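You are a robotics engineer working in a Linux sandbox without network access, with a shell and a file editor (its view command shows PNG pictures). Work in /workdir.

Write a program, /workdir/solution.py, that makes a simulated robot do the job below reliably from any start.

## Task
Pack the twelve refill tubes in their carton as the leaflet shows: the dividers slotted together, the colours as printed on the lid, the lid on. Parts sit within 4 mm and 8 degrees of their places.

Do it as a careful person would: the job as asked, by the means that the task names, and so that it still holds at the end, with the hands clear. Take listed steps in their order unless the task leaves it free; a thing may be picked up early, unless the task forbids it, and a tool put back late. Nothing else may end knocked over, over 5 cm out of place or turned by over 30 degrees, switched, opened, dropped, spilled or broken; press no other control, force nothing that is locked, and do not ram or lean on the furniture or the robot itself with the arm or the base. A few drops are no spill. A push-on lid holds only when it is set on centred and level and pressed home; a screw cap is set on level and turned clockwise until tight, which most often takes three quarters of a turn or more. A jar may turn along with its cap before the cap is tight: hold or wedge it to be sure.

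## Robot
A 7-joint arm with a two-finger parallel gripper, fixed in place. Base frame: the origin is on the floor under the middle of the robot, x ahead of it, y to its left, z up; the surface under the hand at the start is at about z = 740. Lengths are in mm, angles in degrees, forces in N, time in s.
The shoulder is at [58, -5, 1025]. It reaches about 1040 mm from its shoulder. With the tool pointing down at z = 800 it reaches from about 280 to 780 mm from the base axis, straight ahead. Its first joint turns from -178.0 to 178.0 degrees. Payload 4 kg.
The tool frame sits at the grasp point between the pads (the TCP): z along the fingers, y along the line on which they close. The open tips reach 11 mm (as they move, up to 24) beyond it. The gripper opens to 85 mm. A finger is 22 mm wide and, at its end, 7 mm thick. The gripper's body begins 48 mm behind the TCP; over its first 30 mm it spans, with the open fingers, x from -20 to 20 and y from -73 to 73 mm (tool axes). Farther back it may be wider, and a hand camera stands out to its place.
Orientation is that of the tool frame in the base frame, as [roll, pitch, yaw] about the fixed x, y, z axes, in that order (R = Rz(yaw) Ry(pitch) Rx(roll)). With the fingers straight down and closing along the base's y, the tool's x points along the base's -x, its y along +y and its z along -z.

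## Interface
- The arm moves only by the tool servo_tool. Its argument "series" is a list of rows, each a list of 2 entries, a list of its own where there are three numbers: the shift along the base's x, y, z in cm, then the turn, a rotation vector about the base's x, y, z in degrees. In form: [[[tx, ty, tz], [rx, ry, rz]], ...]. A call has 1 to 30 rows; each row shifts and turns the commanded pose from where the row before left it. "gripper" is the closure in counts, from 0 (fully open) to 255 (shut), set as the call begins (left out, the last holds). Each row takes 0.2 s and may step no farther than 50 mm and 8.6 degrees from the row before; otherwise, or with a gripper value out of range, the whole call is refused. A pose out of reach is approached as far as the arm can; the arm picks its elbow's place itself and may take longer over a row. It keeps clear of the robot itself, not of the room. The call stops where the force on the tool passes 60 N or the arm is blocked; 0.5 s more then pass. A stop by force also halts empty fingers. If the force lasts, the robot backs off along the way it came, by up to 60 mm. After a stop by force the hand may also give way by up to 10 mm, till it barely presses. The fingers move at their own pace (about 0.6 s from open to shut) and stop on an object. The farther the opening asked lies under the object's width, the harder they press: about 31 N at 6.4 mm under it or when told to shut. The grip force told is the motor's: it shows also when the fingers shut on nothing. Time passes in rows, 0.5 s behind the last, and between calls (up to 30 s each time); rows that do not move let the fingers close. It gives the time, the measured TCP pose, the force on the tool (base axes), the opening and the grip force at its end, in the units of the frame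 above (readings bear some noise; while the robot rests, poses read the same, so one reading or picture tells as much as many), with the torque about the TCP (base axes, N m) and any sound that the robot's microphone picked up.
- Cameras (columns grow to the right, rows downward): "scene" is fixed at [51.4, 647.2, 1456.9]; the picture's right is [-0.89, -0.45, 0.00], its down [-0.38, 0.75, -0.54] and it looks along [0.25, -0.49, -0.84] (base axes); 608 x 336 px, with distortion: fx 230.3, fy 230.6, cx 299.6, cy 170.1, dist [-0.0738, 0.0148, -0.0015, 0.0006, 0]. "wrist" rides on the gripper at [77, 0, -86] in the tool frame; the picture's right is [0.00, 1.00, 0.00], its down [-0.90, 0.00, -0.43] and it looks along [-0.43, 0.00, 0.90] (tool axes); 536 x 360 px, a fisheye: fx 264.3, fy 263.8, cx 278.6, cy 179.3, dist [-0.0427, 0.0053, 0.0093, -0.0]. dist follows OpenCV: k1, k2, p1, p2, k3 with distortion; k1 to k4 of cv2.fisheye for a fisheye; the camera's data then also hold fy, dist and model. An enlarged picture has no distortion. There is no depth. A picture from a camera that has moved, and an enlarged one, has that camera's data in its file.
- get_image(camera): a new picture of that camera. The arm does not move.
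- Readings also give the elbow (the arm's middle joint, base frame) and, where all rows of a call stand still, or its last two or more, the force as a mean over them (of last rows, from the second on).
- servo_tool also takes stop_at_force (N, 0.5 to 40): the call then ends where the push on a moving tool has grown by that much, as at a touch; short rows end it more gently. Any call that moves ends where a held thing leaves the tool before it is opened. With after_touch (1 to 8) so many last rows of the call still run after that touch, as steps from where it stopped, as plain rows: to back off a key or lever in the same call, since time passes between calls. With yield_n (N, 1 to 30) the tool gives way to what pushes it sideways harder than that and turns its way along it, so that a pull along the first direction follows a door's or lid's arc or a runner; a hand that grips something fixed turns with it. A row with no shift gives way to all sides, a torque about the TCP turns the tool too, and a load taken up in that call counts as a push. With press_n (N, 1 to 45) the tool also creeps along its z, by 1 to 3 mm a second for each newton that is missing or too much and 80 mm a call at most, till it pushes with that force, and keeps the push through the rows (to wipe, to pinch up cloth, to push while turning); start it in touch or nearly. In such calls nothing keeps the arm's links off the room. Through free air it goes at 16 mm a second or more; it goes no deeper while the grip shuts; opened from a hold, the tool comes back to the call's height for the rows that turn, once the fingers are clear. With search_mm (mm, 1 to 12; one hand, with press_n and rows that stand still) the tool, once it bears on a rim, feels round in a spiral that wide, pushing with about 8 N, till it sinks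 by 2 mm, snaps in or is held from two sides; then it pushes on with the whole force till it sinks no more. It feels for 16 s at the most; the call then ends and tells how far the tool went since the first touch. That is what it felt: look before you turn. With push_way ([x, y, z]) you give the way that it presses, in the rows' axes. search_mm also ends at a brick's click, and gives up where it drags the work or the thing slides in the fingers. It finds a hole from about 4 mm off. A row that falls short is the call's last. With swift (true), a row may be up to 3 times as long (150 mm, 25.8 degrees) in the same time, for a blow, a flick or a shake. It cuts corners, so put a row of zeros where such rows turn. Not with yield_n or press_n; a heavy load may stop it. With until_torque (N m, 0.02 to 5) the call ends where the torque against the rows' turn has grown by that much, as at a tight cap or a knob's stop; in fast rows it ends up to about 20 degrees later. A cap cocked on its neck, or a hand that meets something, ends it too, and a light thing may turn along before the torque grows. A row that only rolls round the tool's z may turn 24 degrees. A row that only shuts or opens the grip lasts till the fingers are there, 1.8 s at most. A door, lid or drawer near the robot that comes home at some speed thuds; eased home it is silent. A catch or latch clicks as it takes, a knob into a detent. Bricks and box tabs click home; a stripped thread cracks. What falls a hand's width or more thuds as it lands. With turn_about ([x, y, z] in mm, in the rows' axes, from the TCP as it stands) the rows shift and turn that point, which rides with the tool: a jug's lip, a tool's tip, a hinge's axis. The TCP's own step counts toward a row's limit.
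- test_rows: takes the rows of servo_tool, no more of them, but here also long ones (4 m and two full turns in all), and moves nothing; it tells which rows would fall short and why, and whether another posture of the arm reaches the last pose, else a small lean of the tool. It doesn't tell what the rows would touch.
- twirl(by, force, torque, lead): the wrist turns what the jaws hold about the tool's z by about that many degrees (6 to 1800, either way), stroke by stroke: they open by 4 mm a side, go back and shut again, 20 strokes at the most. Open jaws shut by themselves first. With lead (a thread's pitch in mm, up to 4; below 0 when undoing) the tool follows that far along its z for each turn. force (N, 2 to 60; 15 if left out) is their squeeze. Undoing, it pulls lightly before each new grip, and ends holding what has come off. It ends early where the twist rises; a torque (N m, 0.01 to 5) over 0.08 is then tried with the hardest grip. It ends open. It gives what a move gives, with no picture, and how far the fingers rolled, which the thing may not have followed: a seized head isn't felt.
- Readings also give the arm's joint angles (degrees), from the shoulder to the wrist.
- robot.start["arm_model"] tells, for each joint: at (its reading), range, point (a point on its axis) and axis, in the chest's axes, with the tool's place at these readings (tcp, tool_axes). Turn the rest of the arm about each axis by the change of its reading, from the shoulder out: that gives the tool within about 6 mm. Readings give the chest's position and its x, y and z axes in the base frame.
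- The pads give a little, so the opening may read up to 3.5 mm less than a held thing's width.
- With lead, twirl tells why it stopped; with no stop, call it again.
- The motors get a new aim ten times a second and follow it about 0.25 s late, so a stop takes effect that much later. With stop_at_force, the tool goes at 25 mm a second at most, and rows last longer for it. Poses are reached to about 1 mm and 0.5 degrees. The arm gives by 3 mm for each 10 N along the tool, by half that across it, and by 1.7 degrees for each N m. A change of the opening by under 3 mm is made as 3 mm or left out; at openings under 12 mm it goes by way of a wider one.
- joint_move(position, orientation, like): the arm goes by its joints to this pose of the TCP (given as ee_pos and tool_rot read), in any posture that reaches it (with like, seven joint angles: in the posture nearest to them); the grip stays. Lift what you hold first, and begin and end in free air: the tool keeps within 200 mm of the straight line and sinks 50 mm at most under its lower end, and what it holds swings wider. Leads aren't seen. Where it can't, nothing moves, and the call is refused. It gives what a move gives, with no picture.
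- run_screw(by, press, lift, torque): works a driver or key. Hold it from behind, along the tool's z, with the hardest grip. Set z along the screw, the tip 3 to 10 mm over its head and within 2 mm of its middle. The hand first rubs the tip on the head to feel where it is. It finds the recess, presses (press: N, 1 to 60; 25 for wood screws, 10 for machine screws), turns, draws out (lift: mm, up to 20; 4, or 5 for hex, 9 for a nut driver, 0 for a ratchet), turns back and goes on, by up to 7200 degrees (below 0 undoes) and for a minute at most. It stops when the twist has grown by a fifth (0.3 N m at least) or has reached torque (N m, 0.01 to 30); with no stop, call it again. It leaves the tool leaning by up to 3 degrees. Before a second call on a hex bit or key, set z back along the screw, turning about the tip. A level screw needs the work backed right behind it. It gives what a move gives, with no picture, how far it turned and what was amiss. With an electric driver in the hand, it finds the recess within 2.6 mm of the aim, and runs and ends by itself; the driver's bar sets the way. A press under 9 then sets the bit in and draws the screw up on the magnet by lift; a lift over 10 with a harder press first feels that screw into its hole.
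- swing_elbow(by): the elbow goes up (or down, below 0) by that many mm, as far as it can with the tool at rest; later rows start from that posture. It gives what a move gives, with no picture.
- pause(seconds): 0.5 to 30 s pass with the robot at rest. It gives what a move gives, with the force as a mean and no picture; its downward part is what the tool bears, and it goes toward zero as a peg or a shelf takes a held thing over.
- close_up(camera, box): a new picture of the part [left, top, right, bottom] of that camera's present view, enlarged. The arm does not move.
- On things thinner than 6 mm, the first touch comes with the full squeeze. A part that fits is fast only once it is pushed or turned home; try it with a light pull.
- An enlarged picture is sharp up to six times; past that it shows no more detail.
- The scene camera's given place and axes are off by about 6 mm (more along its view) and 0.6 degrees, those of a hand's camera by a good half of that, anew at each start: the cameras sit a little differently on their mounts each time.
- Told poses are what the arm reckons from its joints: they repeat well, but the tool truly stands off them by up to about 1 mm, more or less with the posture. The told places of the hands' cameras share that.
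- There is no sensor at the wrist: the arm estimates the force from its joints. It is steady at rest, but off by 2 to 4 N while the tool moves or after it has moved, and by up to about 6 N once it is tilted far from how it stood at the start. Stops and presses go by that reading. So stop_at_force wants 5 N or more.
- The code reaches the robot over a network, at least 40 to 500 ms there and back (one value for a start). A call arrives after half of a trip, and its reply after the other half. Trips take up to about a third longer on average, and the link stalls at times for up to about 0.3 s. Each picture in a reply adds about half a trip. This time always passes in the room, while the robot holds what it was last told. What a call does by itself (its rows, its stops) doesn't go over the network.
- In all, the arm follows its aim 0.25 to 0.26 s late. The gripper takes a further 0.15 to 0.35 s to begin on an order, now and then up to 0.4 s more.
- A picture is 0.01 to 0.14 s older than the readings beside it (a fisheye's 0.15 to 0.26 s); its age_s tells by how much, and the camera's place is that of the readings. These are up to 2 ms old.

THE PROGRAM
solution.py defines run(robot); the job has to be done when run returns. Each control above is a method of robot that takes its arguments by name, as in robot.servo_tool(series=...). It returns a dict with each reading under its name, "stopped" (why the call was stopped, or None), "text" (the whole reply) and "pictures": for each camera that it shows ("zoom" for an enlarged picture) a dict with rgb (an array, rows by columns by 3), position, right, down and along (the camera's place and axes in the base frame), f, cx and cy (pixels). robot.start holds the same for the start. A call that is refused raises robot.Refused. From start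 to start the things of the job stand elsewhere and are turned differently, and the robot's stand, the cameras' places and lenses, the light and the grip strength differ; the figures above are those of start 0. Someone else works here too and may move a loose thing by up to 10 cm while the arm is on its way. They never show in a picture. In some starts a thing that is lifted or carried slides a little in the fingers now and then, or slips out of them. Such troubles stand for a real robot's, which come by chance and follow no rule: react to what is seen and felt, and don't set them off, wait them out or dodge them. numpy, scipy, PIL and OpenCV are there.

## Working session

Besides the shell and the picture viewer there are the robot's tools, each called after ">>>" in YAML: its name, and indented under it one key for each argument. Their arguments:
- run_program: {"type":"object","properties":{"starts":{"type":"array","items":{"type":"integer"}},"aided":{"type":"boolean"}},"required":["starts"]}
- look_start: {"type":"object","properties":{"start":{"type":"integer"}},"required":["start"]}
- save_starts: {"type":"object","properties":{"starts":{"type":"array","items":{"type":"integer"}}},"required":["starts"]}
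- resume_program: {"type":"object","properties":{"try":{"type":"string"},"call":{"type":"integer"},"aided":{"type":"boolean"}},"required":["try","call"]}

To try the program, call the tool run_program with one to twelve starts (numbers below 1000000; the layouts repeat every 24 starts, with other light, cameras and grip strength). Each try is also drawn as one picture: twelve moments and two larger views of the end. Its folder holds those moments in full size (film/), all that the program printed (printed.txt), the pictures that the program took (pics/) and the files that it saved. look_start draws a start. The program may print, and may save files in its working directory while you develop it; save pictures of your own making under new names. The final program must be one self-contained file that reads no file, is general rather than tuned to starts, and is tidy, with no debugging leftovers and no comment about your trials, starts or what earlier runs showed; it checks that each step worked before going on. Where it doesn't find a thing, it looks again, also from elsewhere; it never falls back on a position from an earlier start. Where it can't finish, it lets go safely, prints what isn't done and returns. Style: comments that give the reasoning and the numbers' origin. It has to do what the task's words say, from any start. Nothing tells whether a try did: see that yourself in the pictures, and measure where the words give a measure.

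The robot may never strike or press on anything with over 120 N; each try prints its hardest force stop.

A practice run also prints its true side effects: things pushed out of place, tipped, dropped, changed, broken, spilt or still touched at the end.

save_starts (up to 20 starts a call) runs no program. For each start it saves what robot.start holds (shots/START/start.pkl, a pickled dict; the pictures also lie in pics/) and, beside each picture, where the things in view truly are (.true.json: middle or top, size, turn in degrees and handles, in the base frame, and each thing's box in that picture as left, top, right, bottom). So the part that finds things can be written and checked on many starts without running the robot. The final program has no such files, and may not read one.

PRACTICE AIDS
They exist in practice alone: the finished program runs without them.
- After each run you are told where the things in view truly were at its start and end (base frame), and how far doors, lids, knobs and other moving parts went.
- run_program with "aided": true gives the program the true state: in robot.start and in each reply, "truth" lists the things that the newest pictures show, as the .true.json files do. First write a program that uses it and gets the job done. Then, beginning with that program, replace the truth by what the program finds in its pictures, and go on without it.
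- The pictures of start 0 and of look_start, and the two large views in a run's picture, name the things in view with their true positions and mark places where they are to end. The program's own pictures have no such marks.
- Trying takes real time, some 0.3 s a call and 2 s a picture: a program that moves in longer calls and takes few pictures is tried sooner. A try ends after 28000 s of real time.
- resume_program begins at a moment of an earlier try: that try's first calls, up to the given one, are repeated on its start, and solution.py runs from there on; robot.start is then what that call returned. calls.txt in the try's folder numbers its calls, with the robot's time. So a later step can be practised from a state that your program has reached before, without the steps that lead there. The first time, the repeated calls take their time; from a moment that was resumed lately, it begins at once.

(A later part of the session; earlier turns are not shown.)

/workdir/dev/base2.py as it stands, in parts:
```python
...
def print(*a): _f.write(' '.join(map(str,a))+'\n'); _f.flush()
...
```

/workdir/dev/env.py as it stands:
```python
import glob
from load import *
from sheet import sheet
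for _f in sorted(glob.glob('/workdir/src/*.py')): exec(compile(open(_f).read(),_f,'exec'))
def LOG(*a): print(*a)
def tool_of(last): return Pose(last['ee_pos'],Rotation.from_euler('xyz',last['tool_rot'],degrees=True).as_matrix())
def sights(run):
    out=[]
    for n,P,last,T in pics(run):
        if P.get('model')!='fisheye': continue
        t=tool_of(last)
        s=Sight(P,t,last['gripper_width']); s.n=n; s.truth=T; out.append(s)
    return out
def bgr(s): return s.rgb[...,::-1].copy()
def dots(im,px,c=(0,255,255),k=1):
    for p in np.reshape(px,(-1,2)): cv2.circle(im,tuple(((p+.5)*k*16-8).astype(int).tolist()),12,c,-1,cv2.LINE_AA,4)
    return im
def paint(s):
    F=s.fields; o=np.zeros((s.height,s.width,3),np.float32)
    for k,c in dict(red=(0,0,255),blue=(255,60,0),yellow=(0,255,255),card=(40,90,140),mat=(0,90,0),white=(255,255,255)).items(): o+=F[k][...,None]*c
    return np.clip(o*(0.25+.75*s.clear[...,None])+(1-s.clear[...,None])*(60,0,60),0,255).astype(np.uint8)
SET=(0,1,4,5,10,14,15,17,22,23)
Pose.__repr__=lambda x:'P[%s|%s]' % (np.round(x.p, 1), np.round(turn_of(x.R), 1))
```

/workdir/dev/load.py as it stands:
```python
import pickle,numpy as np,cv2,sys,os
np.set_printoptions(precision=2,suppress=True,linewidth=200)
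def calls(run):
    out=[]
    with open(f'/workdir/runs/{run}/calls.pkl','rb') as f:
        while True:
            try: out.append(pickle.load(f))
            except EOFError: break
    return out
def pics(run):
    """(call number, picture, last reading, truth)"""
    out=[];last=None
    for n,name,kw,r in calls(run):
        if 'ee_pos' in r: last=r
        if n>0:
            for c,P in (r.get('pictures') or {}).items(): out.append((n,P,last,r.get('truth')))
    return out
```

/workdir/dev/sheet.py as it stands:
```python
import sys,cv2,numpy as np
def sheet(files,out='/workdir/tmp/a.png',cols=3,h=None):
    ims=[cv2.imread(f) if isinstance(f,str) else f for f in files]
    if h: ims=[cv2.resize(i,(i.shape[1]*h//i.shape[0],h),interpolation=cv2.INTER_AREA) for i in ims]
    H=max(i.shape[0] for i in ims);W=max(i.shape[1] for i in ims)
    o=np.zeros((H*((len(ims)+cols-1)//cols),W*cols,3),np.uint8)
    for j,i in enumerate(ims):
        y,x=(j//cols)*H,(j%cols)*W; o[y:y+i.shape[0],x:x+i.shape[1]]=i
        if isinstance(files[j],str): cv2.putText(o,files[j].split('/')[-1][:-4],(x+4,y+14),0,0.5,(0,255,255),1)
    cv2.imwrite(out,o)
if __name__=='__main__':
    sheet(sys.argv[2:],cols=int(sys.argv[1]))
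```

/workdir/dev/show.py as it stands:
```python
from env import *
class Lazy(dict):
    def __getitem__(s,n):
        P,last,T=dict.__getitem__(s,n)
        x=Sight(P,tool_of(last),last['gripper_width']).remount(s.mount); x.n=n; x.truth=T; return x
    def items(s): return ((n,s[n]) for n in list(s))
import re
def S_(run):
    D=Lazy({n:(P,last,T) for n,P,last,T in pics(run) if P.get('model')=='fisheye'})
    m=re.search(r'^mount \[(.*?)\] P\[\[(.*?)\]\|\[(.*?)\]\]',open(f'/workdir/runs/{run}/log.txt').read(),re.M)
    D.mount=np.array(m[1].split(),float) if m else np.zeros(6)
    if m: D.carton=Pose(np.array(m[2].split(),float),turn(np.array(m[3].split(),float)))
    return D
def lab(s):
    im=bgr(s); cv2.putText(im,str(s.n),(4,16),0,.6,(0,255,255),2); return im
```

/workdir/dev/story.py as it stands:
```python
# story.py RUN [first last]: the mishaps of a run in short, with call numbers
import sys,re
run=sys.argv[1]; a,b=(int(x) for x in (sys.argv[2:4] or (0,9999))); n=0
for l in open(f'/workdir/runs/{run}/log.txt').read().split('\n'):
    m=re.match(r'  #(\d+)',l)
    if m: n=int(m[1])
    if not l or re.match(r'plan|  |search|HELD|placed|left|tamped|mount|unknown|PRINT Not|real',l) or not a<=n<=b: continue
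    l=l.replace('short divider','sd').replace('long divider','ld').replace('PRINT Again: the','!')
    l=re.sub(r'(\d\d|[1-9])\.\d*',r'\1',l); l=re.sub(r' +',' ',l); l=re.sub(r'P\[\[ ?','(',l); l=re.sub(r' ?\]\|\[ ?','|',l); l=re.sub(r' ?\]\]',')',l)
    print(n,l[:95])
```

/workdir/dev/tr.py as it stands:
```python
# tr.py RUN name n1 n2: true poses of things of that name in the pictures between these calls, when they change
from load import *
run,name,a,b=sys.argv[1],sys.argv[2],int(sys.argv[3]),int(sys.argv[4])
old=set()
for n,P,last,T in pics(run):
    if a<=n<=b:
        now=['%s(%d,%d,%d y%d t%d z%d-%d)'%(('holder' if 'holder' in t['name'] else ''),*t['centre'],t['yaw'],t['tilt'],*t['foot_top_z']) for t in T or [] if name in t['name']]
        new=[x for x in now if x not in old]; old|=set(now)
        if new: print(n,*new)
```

```bash
cd /workdir; sed -n 1,260p src/k_job.py
```

```text
# ---------------------------------------------------------------- the job

class Trouble(Exception):
    """A step went wrong in a way that looking and trying again may mend."""


class Impasse(Exception):
    """Nothing is left to try."""


class Packer:
    # Overviews as (radius from the shoulder, azimuth from the carton): a near and a far ring, then the fringe.
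    OVERVIEWS = ((430, 0), (430, 40), (540, 35), (540, 0), (540, -35), (430, -40))
    FRINGE = ((470, -20), (470, 20), (470, -65), (470, 60), (620, -35), (620, 30), (380, -75), (380, 70))

    def __init__(self, robot):
        self.robot, self.arm = robot, Arm(robot)
        self.reach = self.arm.reach
        self.bench = Bench(self.reach)
        self.mount, self.mat = np.zeros(6), None

    # ---- moving

    def holds(self, grip):
        """The pads give, and a tube that hangs by its cap's edge reads thinner still."""
        return max(grip.width - 7, 1.2) < self.arm.opening < grip.width + 5

    def load(self):
        """Where the held part is taken to be."""
        return self.arm.tool * self.bench.grip.inverse()

    def check_hold(self):
        """The fingers close up on a part that slips out, and the move ends there."""
        bench, part = self.bench, self.bench.held
        if part and not self.holds(bench.grip):
            part.pose, part.lost = self.load(), True
            bench.held = bench.grip = None
            raise Trouble(f"the {part.name} slipped out of the fingers")

    def travel(self, goal, exactly=True):
        """Up, across and down to the goal; for a look, wherever the arm gets to will do."""
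        bench, arm = self.bench, self.arm
        for attempt in range(3):
            if attempt == 2 or arm.tangled:
                self.untangle()
            start, end = (bench.lifted(tool, arm.opening) for tool in (arm.tool, goal))
            poses = bench.way_across(arm, start, end)
            if start.p[2] > arm.tool.p[2] + 1:
                poses = arm.way(arm.tool, start, 20.0, arc=False) + poses
            if end.p[2] > goal.p[2] + 1:
                poses += arm.way(end, goal, arc=False)
            arrived = arm.follow(poses)
            self.check_hold()
            if not arrived and np.linalg.norm(arm.last["contact_force"]) > 20 or "force" in str(arm.last["stopped"]):
                bench.headroom = TUBE_HEIGHT    # nothing that can fall on the carton stands higher
            arm.raise_elbow()
            if arrived or attempt and not exactly:
                return
        raise Trouble("the arm did not get through: " + str(arm.last["stopped"] or "out of reach"))

    def untangle(self):
        """Brings the joints back to the posture that Reach reckons with. A joint move strays by up to 200 mm
        and sinks by up to 50, so it begins near the robot and 60 mm over the leaflet's top."""
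        arm, (radius, azimuth) = self.arm, self.reach.polar(self.arm.tool.p)
        LOG('UNTANGLE')
        self.rise()
        arm.straight(Pose(self.reach.point(min(radius, 540), azimuth, self.bench.table + 325), arm.tool.R))
        if arm.tool.p[2] > self.bench.table + 300:
            outlook = self.bench.outlook(540, np.clip(azimuth, -70, 70))
            arm.follow(arm.way(arm.tool, outlook))
            arm.unwind(outlook)
        self.check_hold()

    def feel(self, *goals, force=8):
        """Lines up over the first goal and feels its way through them at 20 mm/s; gives how far short it ended.
        8 N is clear of the 4 N by which the force reading strays."""
        arm = self.arm
        arm.straight(Pose((*goals[0].p[:2], arm.tool.p[2]), goals[0].R))
        self.check_hold()
        legs = zip((arm.tool,) + goals, goals)
        arm.follow([pose for start, end in legs for pose in arm.way(start, end, 4.0, arc=False)], stop_at_force=force)
        self.check_hold()
        return float(np.linalg.norm(arm.tool.p - goals[-1].p))

    def rise(self, back=UP):
        """Backs off 20 mm, then goes up to where it passes over everything."""
        arm = self.arm
        clear = arm.tool.shifted(20 * back)
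        arm.follow(arm.way(arm.tool, clear, 10.0, arc=False)
                   + arm.way(clear, self.bench.lifted(clear, arm.opening), 15.0, arc=False))
        self.check_hold()

    def let_go(self, pose):
        """Opens just enough, and leaves the part to be looked at in the pose it was meant to have."""
        bench, part, grip = self.bench, self.bench.held, self.bench.grip
        self.arm.grip(grip.release)
        bench.held = bench.grip = None
        part.pose, part.known = pose, False
        self.rise(part.approach(pose, grip))

    # ---- looking

    def look(self):
        picture = self.robot.get_image(camera="wrist")["pictures"]["wrist"]
        sight = Sight(picture, self.arm.tool, self.arm.opening, self.mat).remount(self.mount)
        self.mat = sight.mat
        return sight

    def past_load(self, sight):
        part = self.bench.held
        return sight.without([self.load()(1.05 * box_corners(*part.body[0]))]) if part else sight

    def overview(self, radius, azimuth):
        self.travel(self.bench.outlook(radius, azimuth), exactly=False)
        return self.past_load(self.look())

    def look_round(self, point, wider=0.0):
        """Three close sights of a point, from its left, its front and its right."""
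        radius, azimuth = self.reach.polar(point)
        sights = []
        for side, lean, back in ((-1, 0, 30), (0, 20, 50 + 2 * wider), (1, 0, 30)):
            spot = self.reach.point(np.clip(radius - back, 370, 640 - back), azimuth, self.bench.table + 185)
            axes = hand_axes(azimuth + 80 * side, lean, azimuth)
            self.travel(Pose(spot + side * wider * heading(azimuth + 90), axes), exactly=False)
            sights.append(self.look())
        return sights

    def watch_tubes(self, sights, point):
        """Brings the loose tubes round a point up to date, for they may have been moved into the way."""
        plan = Plan(point, 130)
        for colour in COLOURS:
            for tube in self.bench.loose(colour)[:1]:
                tube.search(sights, plan)

    def sweep(self, thing):
        """Sights in which to look for a thing, and the point they are about: from over its last place, from
        close by if it fell, and then from ever farther overviews."""
        azimuth = self.reach.polar(self.bench.carton.pose.p)[1]
        spots, sights = [(radius, azimuth + by) for radius, by in self.FRINGE + self.OVERVIEWS], []
        if thing.pose:
            radius, toward = self.reach.polar(thing.pose.p)
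            spots.sort(key=lambda spot: np.linalg.norm(self.reach.point(spot[0] + 90, spot[1], 0) - thing.pose.p))
            spots[:0] = [(min(radius - 60, 620), toward + by) for by in (-7, 7)]
        if thing.lost:
            yield self.look_round(thing.pose.p, 45), thing.pose.p
        for radius, toward in spots:
            sights.append(self.overview(radius, toward))
            if len(sights) > 1 or not thing.lost:
                yield sights[-4:], self.reach.point(radius + 130, toward, 0)

    def find(self, thing):
        """A part that is not found as it should stand is taken to have fallen, and the round is made once more."""
        thing.lost = thing.lost or isinstance(thing, Part) and thing.pose is not None and not thing.is_ready()
        for _ in range(2):
            for sights, middle in self.sweep(thing):
                thing.search(sights, Plan(middle, 450, 2.5))
                if thing.lost:
                    thing.search_fallen(sights[-3:], self.look_round)
                if thing.known:
                    return
            thing.lost = isinstance(thing, Part) and thing.pose is not None
        raise Impasse(f"the {thing.name} was not found")

    def work_azimuth(self):
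        """Which way the red and blue things on the mat lie in the scene camera's picture."""
        scene = Sight(self.robot.start["pictures"]["scene"])
        on_mat = cv2.blur(scene.fields["mat"], (25, 25)) > 0.3
        rows, columns = np.nonzero(on_mat & (np.maximum(scene.fields["red"], scene.fields["blue"]) > 0.7))
        polar = map(self.reach.polar, scene.on_level(np.column_stack([columns, rows]), TABLE + TUBE_HEIGHT / 2))
        near = [azimuth for radius, azimuth in polar if 300 < radius < 950 and abs(azimuth) < 110]
        return float(np.percentile(near, 75) if len(near) > 20 else self.reach.polar(self.arm.tool.p)[1])

    def survey(self):
        """Finds the carton, calibrates the camera on it, and finds everything round it."""
        bench, carton = self.bench, self.bench.carton
        sights = []
        for azimuth in self.work_azimuth() + np.array([0, 35, -35, 70, -70, 105, -105]):
            sights.append(self.overview(470, azimuth))
            carton.search(sights, Plan(self.reach.point(600, azimuth, 0), 450, 2.5))
            if carton.known:
                break
        else:
            raise Impasse("the carton was not found")
        azimuth = self.reach.polar(carton.pose.p)[1]
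        sights += [self.overview(radius, azimuth + by) for radius, by in self.OVERVIEWS]
        middle = self.reach.point(600, azimuth, 0)
        bench.leaflet.search(sights, Plan(middle, 500, 4.0))
        sights += self.look_round(carton.pose.p)
        self.mount, carton.pose = calibrate(sights, carton.pose)
        bench.table = carton.pose.p[2]
        sights = [sight.remount(self.mount) for sight in sights]
        LOG('mount', self.mount, carton.pose, fit(sights, carton_outline, carton.pose)[1:])
        plan = Plan(middle, 600, 2.5)
        bench.note_mat(sights, plan)
        for thing in [bench.lid, *bench.racks] + bench.tubes[::4]:
            thing.search(sights, plan)
        LOG('unknown', [part.name for part in bench.parts if not part.known])
        if not bench.lid.known:
            self.find(bench.lid)

    # ---- taking and putting

    def choose(self, parts, place):
        """A part and a grip for it, and whether it can go straight to the place or has to be set down on the way.
        Parts that have gone astray come first. One that cannot be taken is moved to where that may go better:
        at once if it is in the carton, else when there is no other."""
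        bench = self.bench
        known = sorted((part for part in parts if part.known), key=lambda part: part.rank(place))
        inside = [part for part in known if bench.carton.covers(part.corners().mean(0))]
        for group, stuck in (([part for part in known if part.astray()], inside), (known, known)):
            for part in group:
                grip = part.is_ready() and bench.plan(part, part.pose, [bench.carton.pose * place], part.drop)
                if grip:
                    return part, grip, True
            for part in group:
                for targets, drop in bench.rests(part) if bench.frees(part, np.zeros(3)) else ():
                    grip = bench.plan(part, part.pose, targets, drop)
                    if grip:
                        return part, grip, False
            for part in stuck:
                if self.dislodge(part):
                    part.known, part.lost = False, part is not bench.lid
                    raise Trouble(f"the {part.name} could not be taken where it lay")
        raise Impasse(f"there is no way to take the {parts[0].name}")

    def dislodge(self, part):
        """Moves a part that cannot be taken; False if that cannot be done either. A drag slips on a sloping
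        divider and takes along the light rack under one, so there a push is tried first. What did not shift it
        the last time comes last."""
        bench, centre = self.bench, part.corners().mean(0)
        if isinstance(part, Tube) and part.is_ready() or isinstance(part, Divider) and part.racked:
            return False

        def drag():
            return any(self.slide(part, shift) for shift in bench.ways_out(part))

        def push():
            return isinstance(part, Divider) and self.shove(part)

        sloping = abs(part.pose.R[2, 1]) < 0.95 or bench.on_rack(part)
        in_vain = sum(np.linalg.norm(centre - earlier) < 8 for earlier in bench.stuck)
        bench.stuck.append(centre)
        return push() or drag() if (sloping + in_vain) % 2 else drag() or push()

    def shove(self, part):
        """Pushes a divider along its length with the shut fingertips; False if the hand has no way there."""
        path = self.bench.best_shove(part)
        if path:
            self.arm.grip(0)
            self.travel(self.bench.raised(path[0], 0))
            self.feel(*path)
            self.rise(unit(4 * UP + unit(path[0].p - path[1].p)))
        return bool(path)

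    def slide(self, part, shift):
        """Drags a part along with the shut fingertips resting on it; False if the hand has no way there."""
        bench, arm = self.bench, self.arm
        touch, stroke = bench.best_touch(part, shift)
```

```bash
cd /workdir; sed -n 261,500p src/k_job.py
```

```text
        LOG('SLIDE', part.name, shift, stroke, touch, touch and lean_and_yaw(touch.R))
        if not touch:
            return False
        arm.grip(0)
        self.travel(bench.raised(touch, 0))
        if self.feel(touch.shifted(UP)) < 6:
            start = arm.tool.p
            arm.follow([arm.tool] * 4, press_n=7, push_way=[0, 0, -1])
            # The press and the friction each put the arm up to 2 mm off, which the next stroke makes up for.
            for _ in range(4):
                rest = (start + stroke - arm.tool.p) * (1, 1, 0)
                if np.linalg.norm(rest) < 0.7 or np.linalg.norm(arm.last["contact_force"]) > 20:
                    break
                arm.straight(arm.tool.shifted(rest), step=4.0, press_n=7, push_way=[0, 0, -1])
            part.pose = part.pose.shifted((arm.tool.p - start) * (1, 1, 0))
        self.rise()
        return True

    def take(self, part, grip):
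        """Looks at the part from above and again between the fingers, and closes them."""
        bench, arm = self.bench, self.arm
        if abs(arm.opening - grip.spread) > 2:
            arm.grip(grip.spread)
        self.travel(bench.way_in(part, part.pose, grip)[0])
        sights, expected = [self.look()], part.pose
        self.watch_tubes(sights, expected.p)
        if part.is_ready():
            part.note(part.confirm(sights, part.pose))
        if not part.known or apart(part.pose, expected) > 10:
            part.lost = not (part.known or part is bench.lid or isinstance(part, Divider) and part.racked)
            raise Trouble(f"the {part.name} was not where it had been seen")
        _, near, tool = bench.way_in(part, part.pose, grip)
        if bench.room(tool, grip.spread, bench.around(part)) < -0.5:
            raise Trouble(f"something stood too near the {part.name}")
        # The height of a part that lies on another is less sure, so the fingers go on by 2.5 mm or till they touch.
        extra = 0.0 if part.is_ready() else np.clip(lowest(hand_boxes(grip.width), tool) - bench.table, 0, 2.5)
        short = self.feel(near, tool.shifted(extra * unit(tool.p - near.p))) - extra
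        if 3 < short < part.depth_to_spare(grip):
            arm.straight(arm.tool.shifted(UP * 4))
            short = 0.0
        if short > 3 or part.is_ready() and part.has_left(self.look()):
            fault = f"the {part.name} was not between the fingers"
        else:
            arm.grip(0)
            if self.holds(grip):
                bench.held, bench.grip, part.known = part, part.settled(grip.at(part.pose.inverse() * arm.tool)), False
                for other in bench.parts:
                    if other.known and not other.is_ready() and clearance(part.body, part.pose, other.pose(other.shape)) < 10:
                        other.known = False     # it may have leaned on this one
                self.rise(part.approach(part.pose, grip))
                return
            fault = f"the fingers closed to {arm.opening:.0f} mm on the {part.name}"
            arm.grip(grip.spread)
        bench.misses.append(tool)
        part.known = False
        self.rise(part.approach(part.pose, grip))
        raise Trouble(fault)

    def aim(self, part, place):
        """Brings the held part near its place, and looks at both. Gives the pose that it is to have, and how
        far short of that the fingers have to let go."""
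        bench, carton = self.bench, self.bench.carton
        for _ in range(4):
            if not carton.known:
                self.find(carton)
            _, target, height = bench.best_put(part, bench.grip, [carton.pose * place], part.drop)
            if not target:
                raise Trouble(f"there is no way to put the {part.name} in as it is held")
            sights, expected, grip = [], carton.pose, bench.grip
            for _ in range(3):
                self.travel(bench.viewpoint(sights) if sights else bench.raised(target * grip, grip.width, part, grip))
                sight = self.look()
                LOG('HELD', self.robot.n, part.name, self.load())
                seen = part.in_hand(sight, self.load())
                if seen:
                    LOG('in hand', self.load().local(seen.p), turn_of(self.load().R.T @ seen.R))
                    bench.grip = grip.at(seen.inverse() * self.arm.tool)
                sights.append(self.past_load(sight))
                carton.note(carton.confirm(sights, expected))
                if carton.known:
                    break
            if carton.known and apart(carton.pose, expected) < 8 and apart(bench.grip, grip) < 8:
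                return carton.pose * expected.inverse() * target, height
        raise Trouble("the carton was not where it had been seen")

    def put(self, part, place):
        """Lowers the part into its place, lets go if it got there, and looks where it is."""
        bench, arm, carton = self.bench, self.arm, self.bench.carton
        target, height = self.aim(part, place)
        grip, goal = bench.grip, target * bench.grip
        # Aiming 1.5 mm low makes sure that a part which can reach the floor does.
        self.feel(goal.shifted(UP * (height or -1.5)))
        left = arm.tool.p[2] - goal.p[2]
        LOG('left', part.name, height, left)
        arrived = left < part.leeway
        if arrived and part is bench.lid:
            # Pressed home with 25 N, under which the arm gives 7.5 mm; if it goes all the way, nothing is under it.
            arrived = not arm.straight(goal.shifted(-UP * 14), step=2.0, stop_at_force=25)
            self.check_hold()
        elif arrived:
            arrived = not carton.has_left(self.past_load(self.look()))
        if not arrived:
            carton.known = False
            self.rise()
            raise Trouble(f"the {part.name} missed its place, {left:.0f} mm short of home")
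        self.let_go(target)
        if isinstance(part, Divider) and left > 3:
            self.tamp(target, grip)
        part.note(part.confirm([self.look()], target, FREE if part is bench.lid else None))
        part.lost = not part.known
        LOG('placed', part.known and (carton.pose * place).local(part.pose.p))

    def tamp(self, pose, grip):
        """Follows a divider that was let go early down with one of the shut fingertips."""
        self.arm.grip(0)
        left = self.feel(pose * Grip(grip.shifted((0, 3.5, 0)), 0, 0, 0).down_to(-2), force=15)
        LOG('tamped', left)
        self.rise()

    def set_down(self):
        """Puts the held part on the best of its resting places, else where it was taken."""
        bench, part, grip = self.bench, self.bench.held, self.bench.grip
        options = (bench.best_put(part, grip, targets, drop) for targets, drop in bench.rests(part))
        _, target, height = next((option for option in options if option[1]), (0, part.pose, 0.0))
        LOG('SET DOWN', part.name, target, height)
        self.travel(bench.raised(target * grip, grip.width, part, grip))
        sights = [self.past_load(self.look())]
        self.watch_tubes(sights, target.p)
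        rack = next((rack for rack in bench.racks if rack.pose and clearance(rack.body, rack.pose, target(part.shape)) < 4), None)
        if rack:
            seat = rack.pose.inverse() * target
            rack.refresh(sights)
            if apart(rack.pose * seat, target) > 25:
                raise Trouble("the rack was not where it had been seen")
            target = rack.pose * seat
        if part is not bench.lid and clearance(part.body, target, bench.obstacles(rack)) < -1.2:
            raise Trouble(f"the spot for the {part.name} was taken")
        left = self.feel((target * grip).shifted(UP * (height or -1.5)))
        LOG('left', left)
        self.let_go(target)
        part.note(part.confirm([self.look()], target) if part.is_ready() else None)
        part.lost = not part.known

    def install(self, parts, place):
        """Brings one of these parts to the place; after a mishap it takes stock and goes on from there."""
        bench = self.bench
        if bench.packed_at(place):
            return
        parts = [part for part in parts if not part.packed]
        for _ in range(20):
            try:
                if bench.held:
                    self.set_down()
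                if not bench.carton.known or any(part.lost for part in parts if part is not bench.lid):
                    self.find(bench.carton)
                for part in parts:
                    if not part.known and (part.pose or not any(other.known for other in parts)):
                        self.find(part)
                    if part.sits(place):
                        part.packed, part.place = True, place
                        bench.forget_mishaps()
                        return
                part, grip, direct = self.choose(parts, place)
                LOG('TAKE', part.name, part.pose, direct)
                self.take(part, grip)
                if direct:
                    self.put(part, place)
            except Trouble as trouble:
                print("Again:", trouble)
        raise Impasse(f"a {parts[0].name} would not go in")

    def inspect(self):
        """Looks at all tubes before the lid hides them, and gives those that stand off the middle of their cells.
        2.5 mm leaves 1.5 of the task's 4 to the camera's error."""
        bench, carton = self.bench, self.bench.carton
        sights = self.look_round(carton.pose.p)
        carton.note(carton.confirm(sights, carton.pose))
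        if not carton.known:
            self.find(carton)
            sights = self.look_round(carton.pose.p)
        for tube in bench.tubes:
            tube.note(tube.confirm(sights, tube.now()))
            tube.packed = tube.sits(tube.place)
        LOG('inspect', [np.round(tube.off(tube.place)[:2], 1).tolist() if tube.known else None for tube in bench.tubes])
        return [tube for tube in bench.tubes if tube.packed and np.linalg.norm(tube.off(tube.place)) > 2.5]

    def pack(self):
        """In the leaflet's order: short dividers, long divider, back row, front row, lid."""
        bench = self.bench
        self.survey()
        for parts in (bench.dividers[:-1], bench.dividers[-1:]):
            for place in parts[0].places:
                self.install(parts, place)
        away = bench.carton.pose.R[:, 1] @ (bench.carton.pose.p - self.reach.shoulder)
        cells = sorted(zip(Tube.places, bench.lid.colours), key=lambda cell: -away * cell[0].p[1])
        for rounds_left in (3, 2, 1, 0):
            for place, colour in cells:
                self.install(bench.loose(colour), place)
            askew = self.inspect()
            if not rounds_left or not askew and not bench.loose():
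                break
            for tube in askew:
                self.slide(tube, (tube.now().p - tube.pose.p) * (1, 1, 0))
        if bench.loose():
            raise Impasse("the tubes would not stay in their cells")
        for tube in askew:
            print(f"Not done: a {tube.name} stays {np.linalg.norm(tube.off(tube.place)):.1f} mm off the middle of its cell")
        self.install([bench.lid], Lid.places[0])

    def withdraw(self):
        """Sets down what is still held, if need be on whatever is under it, and takes the hand well clear."""
        bench = self.bench
        for _ in range(3):
            if bench.held:
                with suppress(Trouble):
                    self.set_down()
        if bench.held:
            self.feel(self.arm.tool.shifted(UP * (bench.table - lowest(bench.held.body, self.load()))))
            self.let_go(self.load())
        self.rise()
        self.arm.straight(self.arm.tool.shifted(UP * 40))


def run(robot):
    packer = Packer(robot)
    for step in (packer.pack, packer.withdraw):
        try:
            step()
        except (Trouble, Impasse, robot.Refused) as reason:
            print("Stopped:", reason)
    left = [part.name for part in packer.bench.parts if not part.packed]
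    print("Not packed: " + ", ".join(left) if left else "Packed.")
```

```bash
cd /workdir; for s in 50 55 82 90 91 92 93 94 95 96 97 98; do echo "== $s: $(wc -l < runs/048_start$s/calls.txt) calls; untangle $(grep -c UNTANGLE runs/048_start$s/log.txt); wayfault $(grep -c 'way fault' runs/048_start$s/log.txt)"; cat runs/048_start$s/printed.txt | sort | uniq -c; done; cat dev/drop1.py; cat dev/h1.sh dev/build.sh
```

```text
== 50: 434 calls; untangle 1; wayfault 0
      1 Again: the short divider slipped out of the fingers
      1 Packed.
== 55: 346 calls; untangle 1; wayfault 1
      1 Packed.
== 82: 361 calls; untangle 1; wayfault 0
      1 Packed.
== 90: 335 calls; untangle 0; wayfault 0
      1 Packed.
== 91: 338 calls; untangle 0; wayfault 1
      1 Packed.
== 92: 426 calls; untangle 1; wayfault 0
      2 Again: the short divider slipped out of the fingers
      1 Packed.
== 93: 384 calls; untangle 0; wayfault 0
      1 Again: the short divider missed its place, 66 mm short of home
      1 Packed.
== 94: 523 calls; untangle 0; wayfault 0
      1 Again: the fingers closed to 10 mm on the short divider
      3 Again: the short divider slipped out of the fingers
      1 Packed.
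== 95: 357 calls; untangle 0; wayfault 0
      1 Packed.
== 96: 451 calls; untangle 0; wayfault 1
      1 Again: the red tube could not be taken where it lay
      3 Again: the red tube slipped out of the fingers
      1 Packed.
== 97: 340 calls; untangle 0; wayfault 0
      1 Packed.
== 98: 355 calls; untangle 0; wayfault 0
      1 Packed.

# ======== development only: opens the fingers once on the way, to practise the recovery
_DROP = dict(kind=Divider, which=(0, 0, 1, 1, 2, 3, 4, 5), rows=(4, 22), seed=SEED)
_st = {}
_ga = Rec.__getattr__
def _dropper(s, name):
    call = _ga(s, name)
    if name != 'servo_tool': return call
    def servo(**kw):
        b = _P[0].bench; part = b.held; rows = kw['series']
        if not _st:
            rng = np.random.default_rng(int(abs(sum(s.start['ee_pos'])) * 10) + int(s.start['pictures']['wrist']['rgb'].sum() % 1000) + _DROP['seed'])
            _st.update(k=int(rng.choice(_DROP['which'])), m=int(rng.integers(*_DROP['rows'])) if rng.random() < 0.75 else int(rng.integers(5, 10)), part=None)
        if (part is not None and isinstance(part, _DROP['kind']) and _st['part'] is None and set(kw) == {'series'} and len(rows) > 2
                and sum(p.packed for p in b.parts if isinstance(p, _DROP['kind'])) >= _st['k']):
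            m = _st['m']
            if m >= len(rows): _st['m'] = m - len(rows)
            else:
                _st['part'] = part
                if m: call(series=rows[:m])
                LOG('DROP', part.name)
                call(series=rows[m:m + 2], gripper=int(np.interp(b.grip.width + 5, (0, 2.9, 18.0, 33.3, 42.8, 85.1), (255, 245, 200, 155, 128, 0))))
                r = dict(call(series=[Arm.STILL], gripper=255)); r['stopped'] = 'dropped'
                return r
        return call(**kw)
    return servo
Rec.__getattr__ = _dropper
_install = Packer.install
def _inst(k, parts, place):
    if _st.get('part') and _st['part'].packed and not any(d.lost or d.pose and not d.packed and not d.racked for d in k.bench.dividers):
        raise Impasse('RECOVERED %s' % [int(d.packed) for d in k.bench.dividers])
    if parts and not isinstance(parts[0], (Divider, _DROP['kind'])) and _DROP['kind'] is Divider:
        raise Impasse('dividers done')
    _install(k, parts, place)
Packer.install = _inst
_pr = print
def _run2(robot, _r=run):
    import builtins
    out = []
    old = builtins.print
    builtins.print = lambda *a: out.append(' '.join(map(str, a)))
    try: _r(robot)
    finally:
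        builtins.print = old
        print(len(out), 'lines;', [l for l in out if l.startswith('Stopped')])
run = _run2
cd /workdir; sh dev/build.sh; sed "s/SEED/${1:-0}/" dev/drop1.py >> solution.py; python3 -c "import ast;ast.parse(open('solution.py').read())"
cd /workdir && cat src/*.py dev/rec.py > solution.py && python3 -m py_compile solution.py && echo built
```

```bash
cd /workdir/dev; python3 story.py 048_start93 | grep -v 'has left' | head -60 | cut -c1-170; python3 -m pyflakes --version; python3 -m pycodestyle --version
```

```text
20 TAKE sd (119 563 790|0. 0. 52) True
36 TAKE sd (93 582 790|0. 0. 52) True
52 TAKE sd (67 602 790|0. 0. 52) True
68 TAKE sd (42 621 790|0. 0. 52) True
84 TAKE sd (16 640 790|0. 0. 52) True
97 ! sd missed its place, 66 mm short of home
97 SET DOWN sd (502 378 780|0. 0. 30) 0.00
110 TAKE sd (497 375 780|0. 0. 30) True
126 TAKE ld (99 749 790|0. 0. -58) True
146 TAKE red tube (440 281 770|0. 0. 0.) True
162 TAKE blue tube (652 518 770|0. 0. 0.) True
178 TAKE yellow tube (719 238 770|0. 0. 0.) True
194 TAKE yellow tube (612 396 770|0. 0. 0.) True
210 TAKE red tube (281 699 770|0. 0. 0.) True
226 TAKE blue tube (371 243 770|0. 0. 0.) True
242 TAKE blue tube (605 262 770|0. 0. 0.) True
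258 TAKE red tube (684 142 770|0. 0. 0.) True
274 TAKE yellow tube (433 176 770|0. 0. 0.) True
284 in hand [-0.23 -0.67 -7] [0. 0. 0.]
290 TAKE yellow tube (209 358 770|0. 0. 0.) True
306 TAKE blue tube (640 338 770|0. 0. 0.) True
322 TAKE red tube (549 59 770|0. 0. 0.) True
345 inspect [[1, 1], [0.2, 0.6], [0.8, 1], [0.3, 0.5], [0.5, 0.2], [0.3, 0.2], [1, 0.8], [0.6, 0.9]
345 SLIDE yellow tube [-1 2 0. ] [-1 2 0. ] (325 445 828|-82 -156 -2) (array([ 0., -3, 0.]), 124)
361 inspect [[1, 1], [0.1, 0.5], [1, 0.7], [0.4, 0.3], [0.3, 0.3], [0.6, 0.3], [1, 0.7], [0.3, 1], 
361 TAKE lid (166 862 767|0. 0. 127) True
372 in hand [-0.59 0.06 1] [-1 0.19 -0.58]
374 in hand [ 0.02 -0.29 -0.07] [0. 0.03 0.03]
376 in hand [-0.05 0.26 -0.14] [0.01 0.05 0.14]
384 PRINT Packed.
python3.13: No module named pyflakes
python3.13: No module named pycodestyle
```

```bash
cd /workdir; awk '$1>=84 && $1<=110' runs/048_start93/log.txt | cut -c1-220 | head -50; sed -n 90,100p runs/048_start93/calls.txt | cut -c1-200; cd dev; python3 tr.py 048_start93 'short div' 84 100 | cut -c1-250 | tail -22; python3 tr.py 048_start93 'carton' 80 100 | cut -c1-250 | tail
```

```text
90 167.2 s get_image
91 168.5 s servo_tool
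92 170.9 s servo_tool
93 173.7 s servo_tool
94 173.8 s get_image
95 174.8 s servo_tool
96 177.7 s servo_tool
97 179.1 s servo_tool
98 181.5 s servo_tool
99 181.6 s get_image
100 182.7 s servo_tool
84 (18,639,770 y53 t0 z750-790) (342,516,763 y4 t0 z743-783) (344,472,763 y3 t0 z743-783) (347,428,763 y3 t0 z743-783) (350,384,763 y3 t0 z743-783)
94 (334,559,863 y4 t0 z842-883)
99 (498,377,862 y30 t4 z839-885) (343,472,763 y3 t0 z743-783)
81 (344,472,775 y93 t0 z740-810)
99 (344,472,775 y94 t0 z740-810)
```

```bash
cd /workdir; grep -n -B22 -A6 'missed its place' runs/048_start93/log.txt | cut -c1-200; cd dev; python3 - <<'E'
from env import *
C=calls('048_start93')
for n,name,kw,r in C[88:99]:
    print(n,name,np.round(r.get('ee_pos',[0]),1),r.get('tool_rot'),r.get('contact_force'),r.get('gripper_width'),r.get('stopped'))
    for x in r.get('truth') or []:
        if x['name'] in('tube carton',) or x['name']=='short divider' and x['centre'][2]>800: print('    ',x)
E
```

```text
164-  #86 servo 13  t161 16.0 640.2 862.3 | -179 0 52 F 0 0 0 w 16.7 g0 q 90 54 -7 53 6 72 -44 
165-  #87 get_image wrist
166-  fit short divider [-0.5 -1.6  0. ] [ 0.    0.   -0.18] [13 14  0  5] [14 14  5  5] True
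167-  fit short divider [-0.  0.  0.] [ 0.  0. -0.] [13 14  0  5] [14 14  5  5] True
168-  fit short divider [ 0.   -0.01  0.  ] [0.   0.   0.02] [11 14  0  0] [14 14  5  5] False
169-  fit short divider [-1.24 -0.01  0.  ] [ 0.    0.   -0.03] [14 14  0  5] [14 14  5  5] True
170-  fit short divider [ 0.   -0.02  0.  ] [0.   0.   0.03] [ 9 14  0  0] [14 14  5  5] False
171-  fit short divider [-0.   -0.03  0.  ] [ 0.    0.   -0.06] [14 12  0  0] [14 14  5  5] False
172-  #88 servo 2  t162 21.6 643.2 862.0 | -179 0 52 F 0 1 0 w 16.7 g0 q 90 55 -7 52 6 72 -44 
173-  #89 servo 20 stop=8 t167 19.9 643.8 789.5 | 179 0 52 F 0 0 0 w 16.7 g0 q 90 60 -7 55 7 64 -44 
174-  #90 get_image wrist
175-  fit short divider [-1.17 -0.88  0.  ] [ 0.    0.   -0.44] [ 7 14  0  0] [ 7 14  0  5] False
176-  #91 servo 1 grip=255 t168 19.8 643.8 789.7 | 179 0 52 F 0 0 0 w 2.9 g28 q 90 60 -7 55 7 64 -44 
177-  #92 servo 9  t171 20.4 643.3 881.3 | 179 0 52 F 1 1 0 w 2.9 g29 q 90 54 -7 50 6 75 -44 
178-  #93 servo 11  t174 338.0 559.8 882.6 | -179 0 3 F -1 0 0 w 2.9 g28 q 64 50 2 57 -1 71 -58 
179-  #94 get_image wrist
180-HELD 94 short divider P[[338.  559.8 883.1]|[ 0.1 -0.1  3.6]]
181-  fit carton [ 0.37 -1.15  0.  ] [ 0.    0.   -0.25] [41 21 14 24] [43 21 24 24] True
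182-  #95 servo 2  t175 339.1 559.7 881.7 | -180 0 3 F -1 0 0 w 2.9 g28 q 64 50 2 57 -1 71 -59 
183-  #96 servo 27 stop=8 t178 339.7 560.6 848.8 | -179 0 3 F 0 0 -1 w 2.9 g28 q 64 53 1 59 -2 67 -58 stopped in row 12: the force on the tool changed by as much as was asked; the commanded pose now l
184-left short divider 0.00 66.1
185-  #97 servo 4  t179 339.5 559.9 882.2 | -179 0 3 F 0 0 0 w 2.9 g28 q 64 51 2 57 -2 72 -59 
186:PRINT Again: the short divider missed its place, 66 mm short of home
187-SET DOWN short divider P[[502.  378.4 780.2]|[ 0.  0. 30.]] 0.00
188-  #98 servo 9  t182 501.9 378.7 881.3 | 179 0 29 F 0 1 0 w 2.9 g29 q 38 45 -4 69 3 65 -13 
189-  #99 get_image wrist
190-  fit blue tube [-0.67 -1.22  0.  ] [0. 0. 0.] [19 17 14] [19 17 14] True
191-  fit yellow tube [-0.92  1.27  0.  ] [0. 0. 0.] [22 14 11] [22 14 14] True
192-  #100 servo 2  t183 502.7 377.9 881.3 | -179 0 30 F 0 0 0 w 2.9 g29 q 37 45 -5 69 3 65 -12 
88 servo_tool [ 21.6 643.2 862. ] [-179.9, 0.0, 52.7] [0.8, 1.3, 0.7] 16.7 None
     {'name': 'tube carton', 'centre': [344.0, 472.0, 775.0], 'size': [267.0, 107.0, 70.0], 'yaw': 93.0, 'tilt': 0, 'foot_top_z': [740.0, 810.0]}
89 servo_tool [ 19.9 643.8 789.5] [179.6, 0.1, 52.7] [0.2, -0.3, 0.1] 16.7 None
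     {'name': 'tube carton', 'centre': [344.0, 472.0, 775.0], 'size': [267.0, 107.0, 70.0], 'yaw': 93.0, 'tilt': 0, 'foot_top_z': [740.0, 810.0]}
90 get_image [0] None None None None
     {'name': 'tube carton', 'centre': [344.0, 472.0, 775.0], 'size': [267.0, 107.0, 70.0], 'yaw': 93.0, 'tilt': 0, 'foot_top_z': [740.0, 810.0]}
91 servo_tool [ 19.8 643.8 789.7] [179.6, 0.1, 52.7] [0.2, -0.3, 0.1] 2.9 None
     {'name': 'tube carton', 'centre': [344.0, 472.0, 775.0], 'size': [267.0, 107.0, 70.0], 'yaw': 93.0, 'tilt': 0, 'foot_top_z': [740.0, 810.0]}
92 servo_tool [ 20.4 643.3 881.3] [179.6, 0.1, 52.7] [1.3, 1.9, 0.5] 2.9 None
     {'name': 'tube carton', 'centre': [344.0, 472.0, 775.0], 'size': [267.0, 107.0, 70.0], 'yaw': 93.0, 'tilt': 0, 'foot_top_z': [740.0, 810.0]}
     {'name': 'short divider', 'centre': [18.0, 640.0, 862.0], 'size': [100.0, 3.0, 40.0], 'yaw': 53.0, 'tilt': 0, 'foot_top_z': [842.0, 882.0]}
93 servo_tool [338.  559.8 882.6] [-179.9, 0.0, 3.6] [-1.1, 0.9, 0.6] 2.9 None
     {'name': 'tube carton', 'centre': [344.0, 472.0, 775.0], 'size': [267.0, 107.0, 70.0], 'yaw': 93.0, 'tilt': 0, 'foot_top_z': [740.0, 810.0]}
     {'name': 'short divider', 'centre': [334.0, 560.0, 863.0], 'size': [100.0, 3.0, 40.0], 'yaw': 4.0, 'tilt': 0, 'foot_top_z': [843.0, 883.0]}
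94 get_image [0] None None None None
     {'name': 'tube carton', 'centre': [344.0, 472.0, 775.0], 'size': [267.0, 107.0, 70.0], 'yaw': 93.0, 'tilt': 0, 'foot_top_z': [740.0, 810.0]}
     {'name': 'short divider', 'centre': [334.0, 559.0, 863.0], 'size': [100.0, 3.0, 40.0], 'yaw': 4.0, 'tilt': 0, 'foot_top_z': [842.0, 883.0]}
95 servo_tool [339.1 559.7 881.7] [-180.0, 0.1, 3.1] [-1.6, -0.2, -0.3] 2.9 None
     {'name': 'tube carton', 'centre': [344.0, 472.0, 775.0], 'size': [267.0, 107.0, 70.0], 'yaw': 93.0, 'tilt': 0, 'foot_top_z': [740.0, 810.0]}
     {'name': 'short divider', 'centre': [335.0, 560.0, 862.0], 'size': [100.0, 3.0, 40.0], 'yaw': 3.0, 'tilt': 0, 'foot_top_z': [842.0, 882.0]}
96 servo_tool [339.7 560.6 848.8] [-179.9, 0.3, 3.2] [0.5, 0.8, -1.0] 2.9 stopped in row 12: the force on the tool changed by as much as was asked; the commanded pose now lies on the row's line, as far along as the tool got
     {'name': 'tube carton', 'centre': [344.0, 472.0, 775.0], 'size': [267.0, 107.0, 70.0], 'yaw': 94.0, 'tilt': 0, 'foot_top_z': [740.0, 810.0]}
     {'name': 'short divider', 'centre': [335.0, 560.0, 829.0], 'size': [100.0, 3.0, 40.0], 'yaw': 3.0, 'tilt': 4, 'foot_top_z': [806.0, 853.0]}
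97 servo_tool [339.5 559.9 882.2] [-179.9, 0.4, 3.2] [-0.4, 0.0, -0.1] 2.9 None
     {'name': 'tube carton', 'centre': [344.0, 472.0, 775.0], 'size': [267.0, 107.0, 70.0], 'yaw': 94.0, 'tilt': 0, 'foot_top_z': [740.0, 810.0]}
     {'name': 'short divider', 'centre': [335.0, 560.0, 863.0], 'size': [100.0, 3.0, 40.0], 'yaw': 3.0, 'tilt': 4, 'foot_top_z': [840.0, 886.0]}
98 servo_tool [501.9 378.7 881.3] [179.8, 0.1, 29.8] [-0.7, 1.2, 0.1] 2.9 None
     {'name': 'tube carton', 'centre': [344.0, 472.0, 775.0], 'size': [267.0, 107.0, 70.0], 'yaw': 94.0, 'tilt': 0, 'foot_top_z': [740.0, 810.0]}
     {'name': 'short divider', 'centre': [498.0, 377.0, 862.0], 'size': [100.0, 3.0, 40.0], 'yaw': 30.0, 'tilt': 4, 'foot_top_z': [839.0, 885.0]}
```

```bash
cd /workdir; grep -h 'missed its place' runs/04[5-8]*/printed.txt | sort | uniq -c; echo; cat runs/04[5-8]*/printed.txt | sed 's/[0-9]\+ mm/N mm/; s/\(red\|blue\|yellow\) //' | sort | uniq -c | sort -rn; cat dev/ends.py | head -30
```

```text
      6 Again: the long divider missed its place, -0 mm short of home
     10 Again: the long divider missed its place, -1 mm short of home
      1 Again: the long divider missed its place, 0 mm short of home
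      1 Again: the long divider missed its place, 1 mm short of home
      1 Again: the short divider missed its place, 66 mm short of home

     45 Packed.
     16 Again: the long divider missed its place, -N mm short of home
     16 Again: the carton was not where it had been seen
     11 Again: the tube slipped out of the fingers
     10 Again: the short divider slipped out of the fingers
      2 Again: the tube was not between the fingers
      2 Again: the long divider slipped out of the fingers
      2 Again: the long divider missed its place, N mm short of home
      2 Again: the lid was not where it had been seen
      2 Again: the lid was not between the fingers
      2 Again: the arm did not get through: out of reach
      1 Stopped: the carton was not found
      1 Stopped: a tube would not go in
      1 Stopped: a long divider would not go in
      1 Not packed: tube, red tube, red tube, red tube, blue tube, blue tube, blue tube, yellow tube, yellow tube, yellow tube, yellow tube, lid
      1 Not packed: short divider, short divider, short divider, short divider, short divider, long divider, tube, red tube, red tube, red tube, blue tube, blue tube, blue tube, blue tube, yellow tube, yellow tube, yellow tube, yellow tube, lid
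      1 Not packed: long divider, tube, red tube, red tube, red tube, blue tube, blue tube, blue tube, blue tube, yellow tube, yellow tube, yellow tube, yellow tube, lid
      1 Again: the tube could not be taken where it lay
      1 Again: the short divider missed its place, N mm short of home
      1 Again: the fingers closed to N mm on the short divider
# ends.py RUN:CALL ...: the wrist pictures at or just before these calls
from show import *
ims=[]
for a in sys.argv[1:]:
    r,ns=a.split(':'); D=S_(r)
    for n in ns.split(','): ims.append(lab(D[max(m for m in D if m<=int(n))]))
sheet(ims,cols=3 if len(ims)!=4 else 2)
```

```bash
cd /workdir/dev; python3 ends.py 048_start93:87,90,94
```

```text
(no output)
```

View /workdir/tmp/a.png

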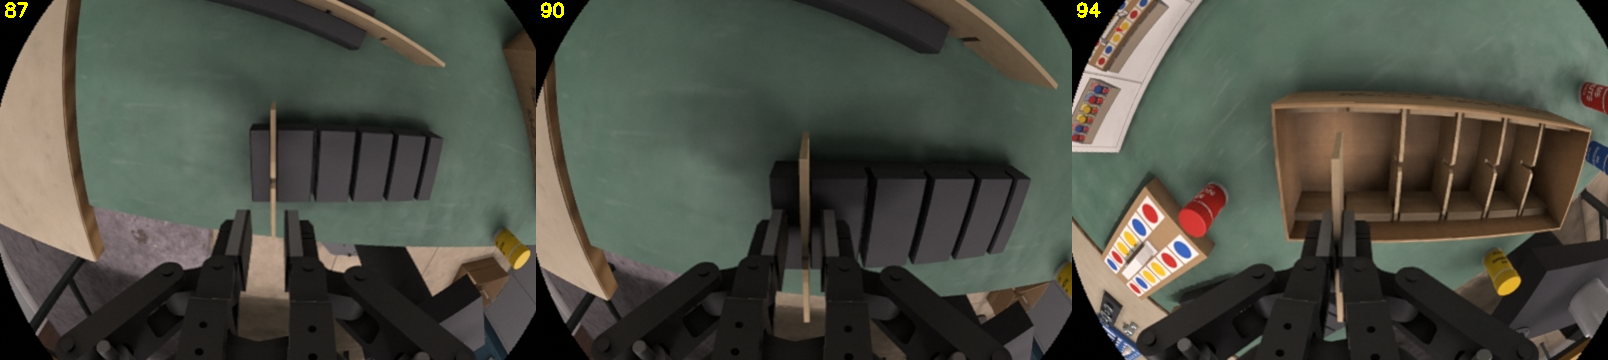

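```bash
cd /workdir; sh dev/h1.sh 3; sed -i 's/_DROP = dict(kind=Divider, which=(0, 0, 1, 1, 2, 3, 4, 5), rows=(4, 22)/_DROP = dict(kind=Lid, which=(0,), rows=(4, 26)/' solution.py; grep -n '^_DROP' solution.py
```

```text
built
2387:_DROP = dict(kind=Lid, which=(0,), rows=(4, 26), seed=3)
```

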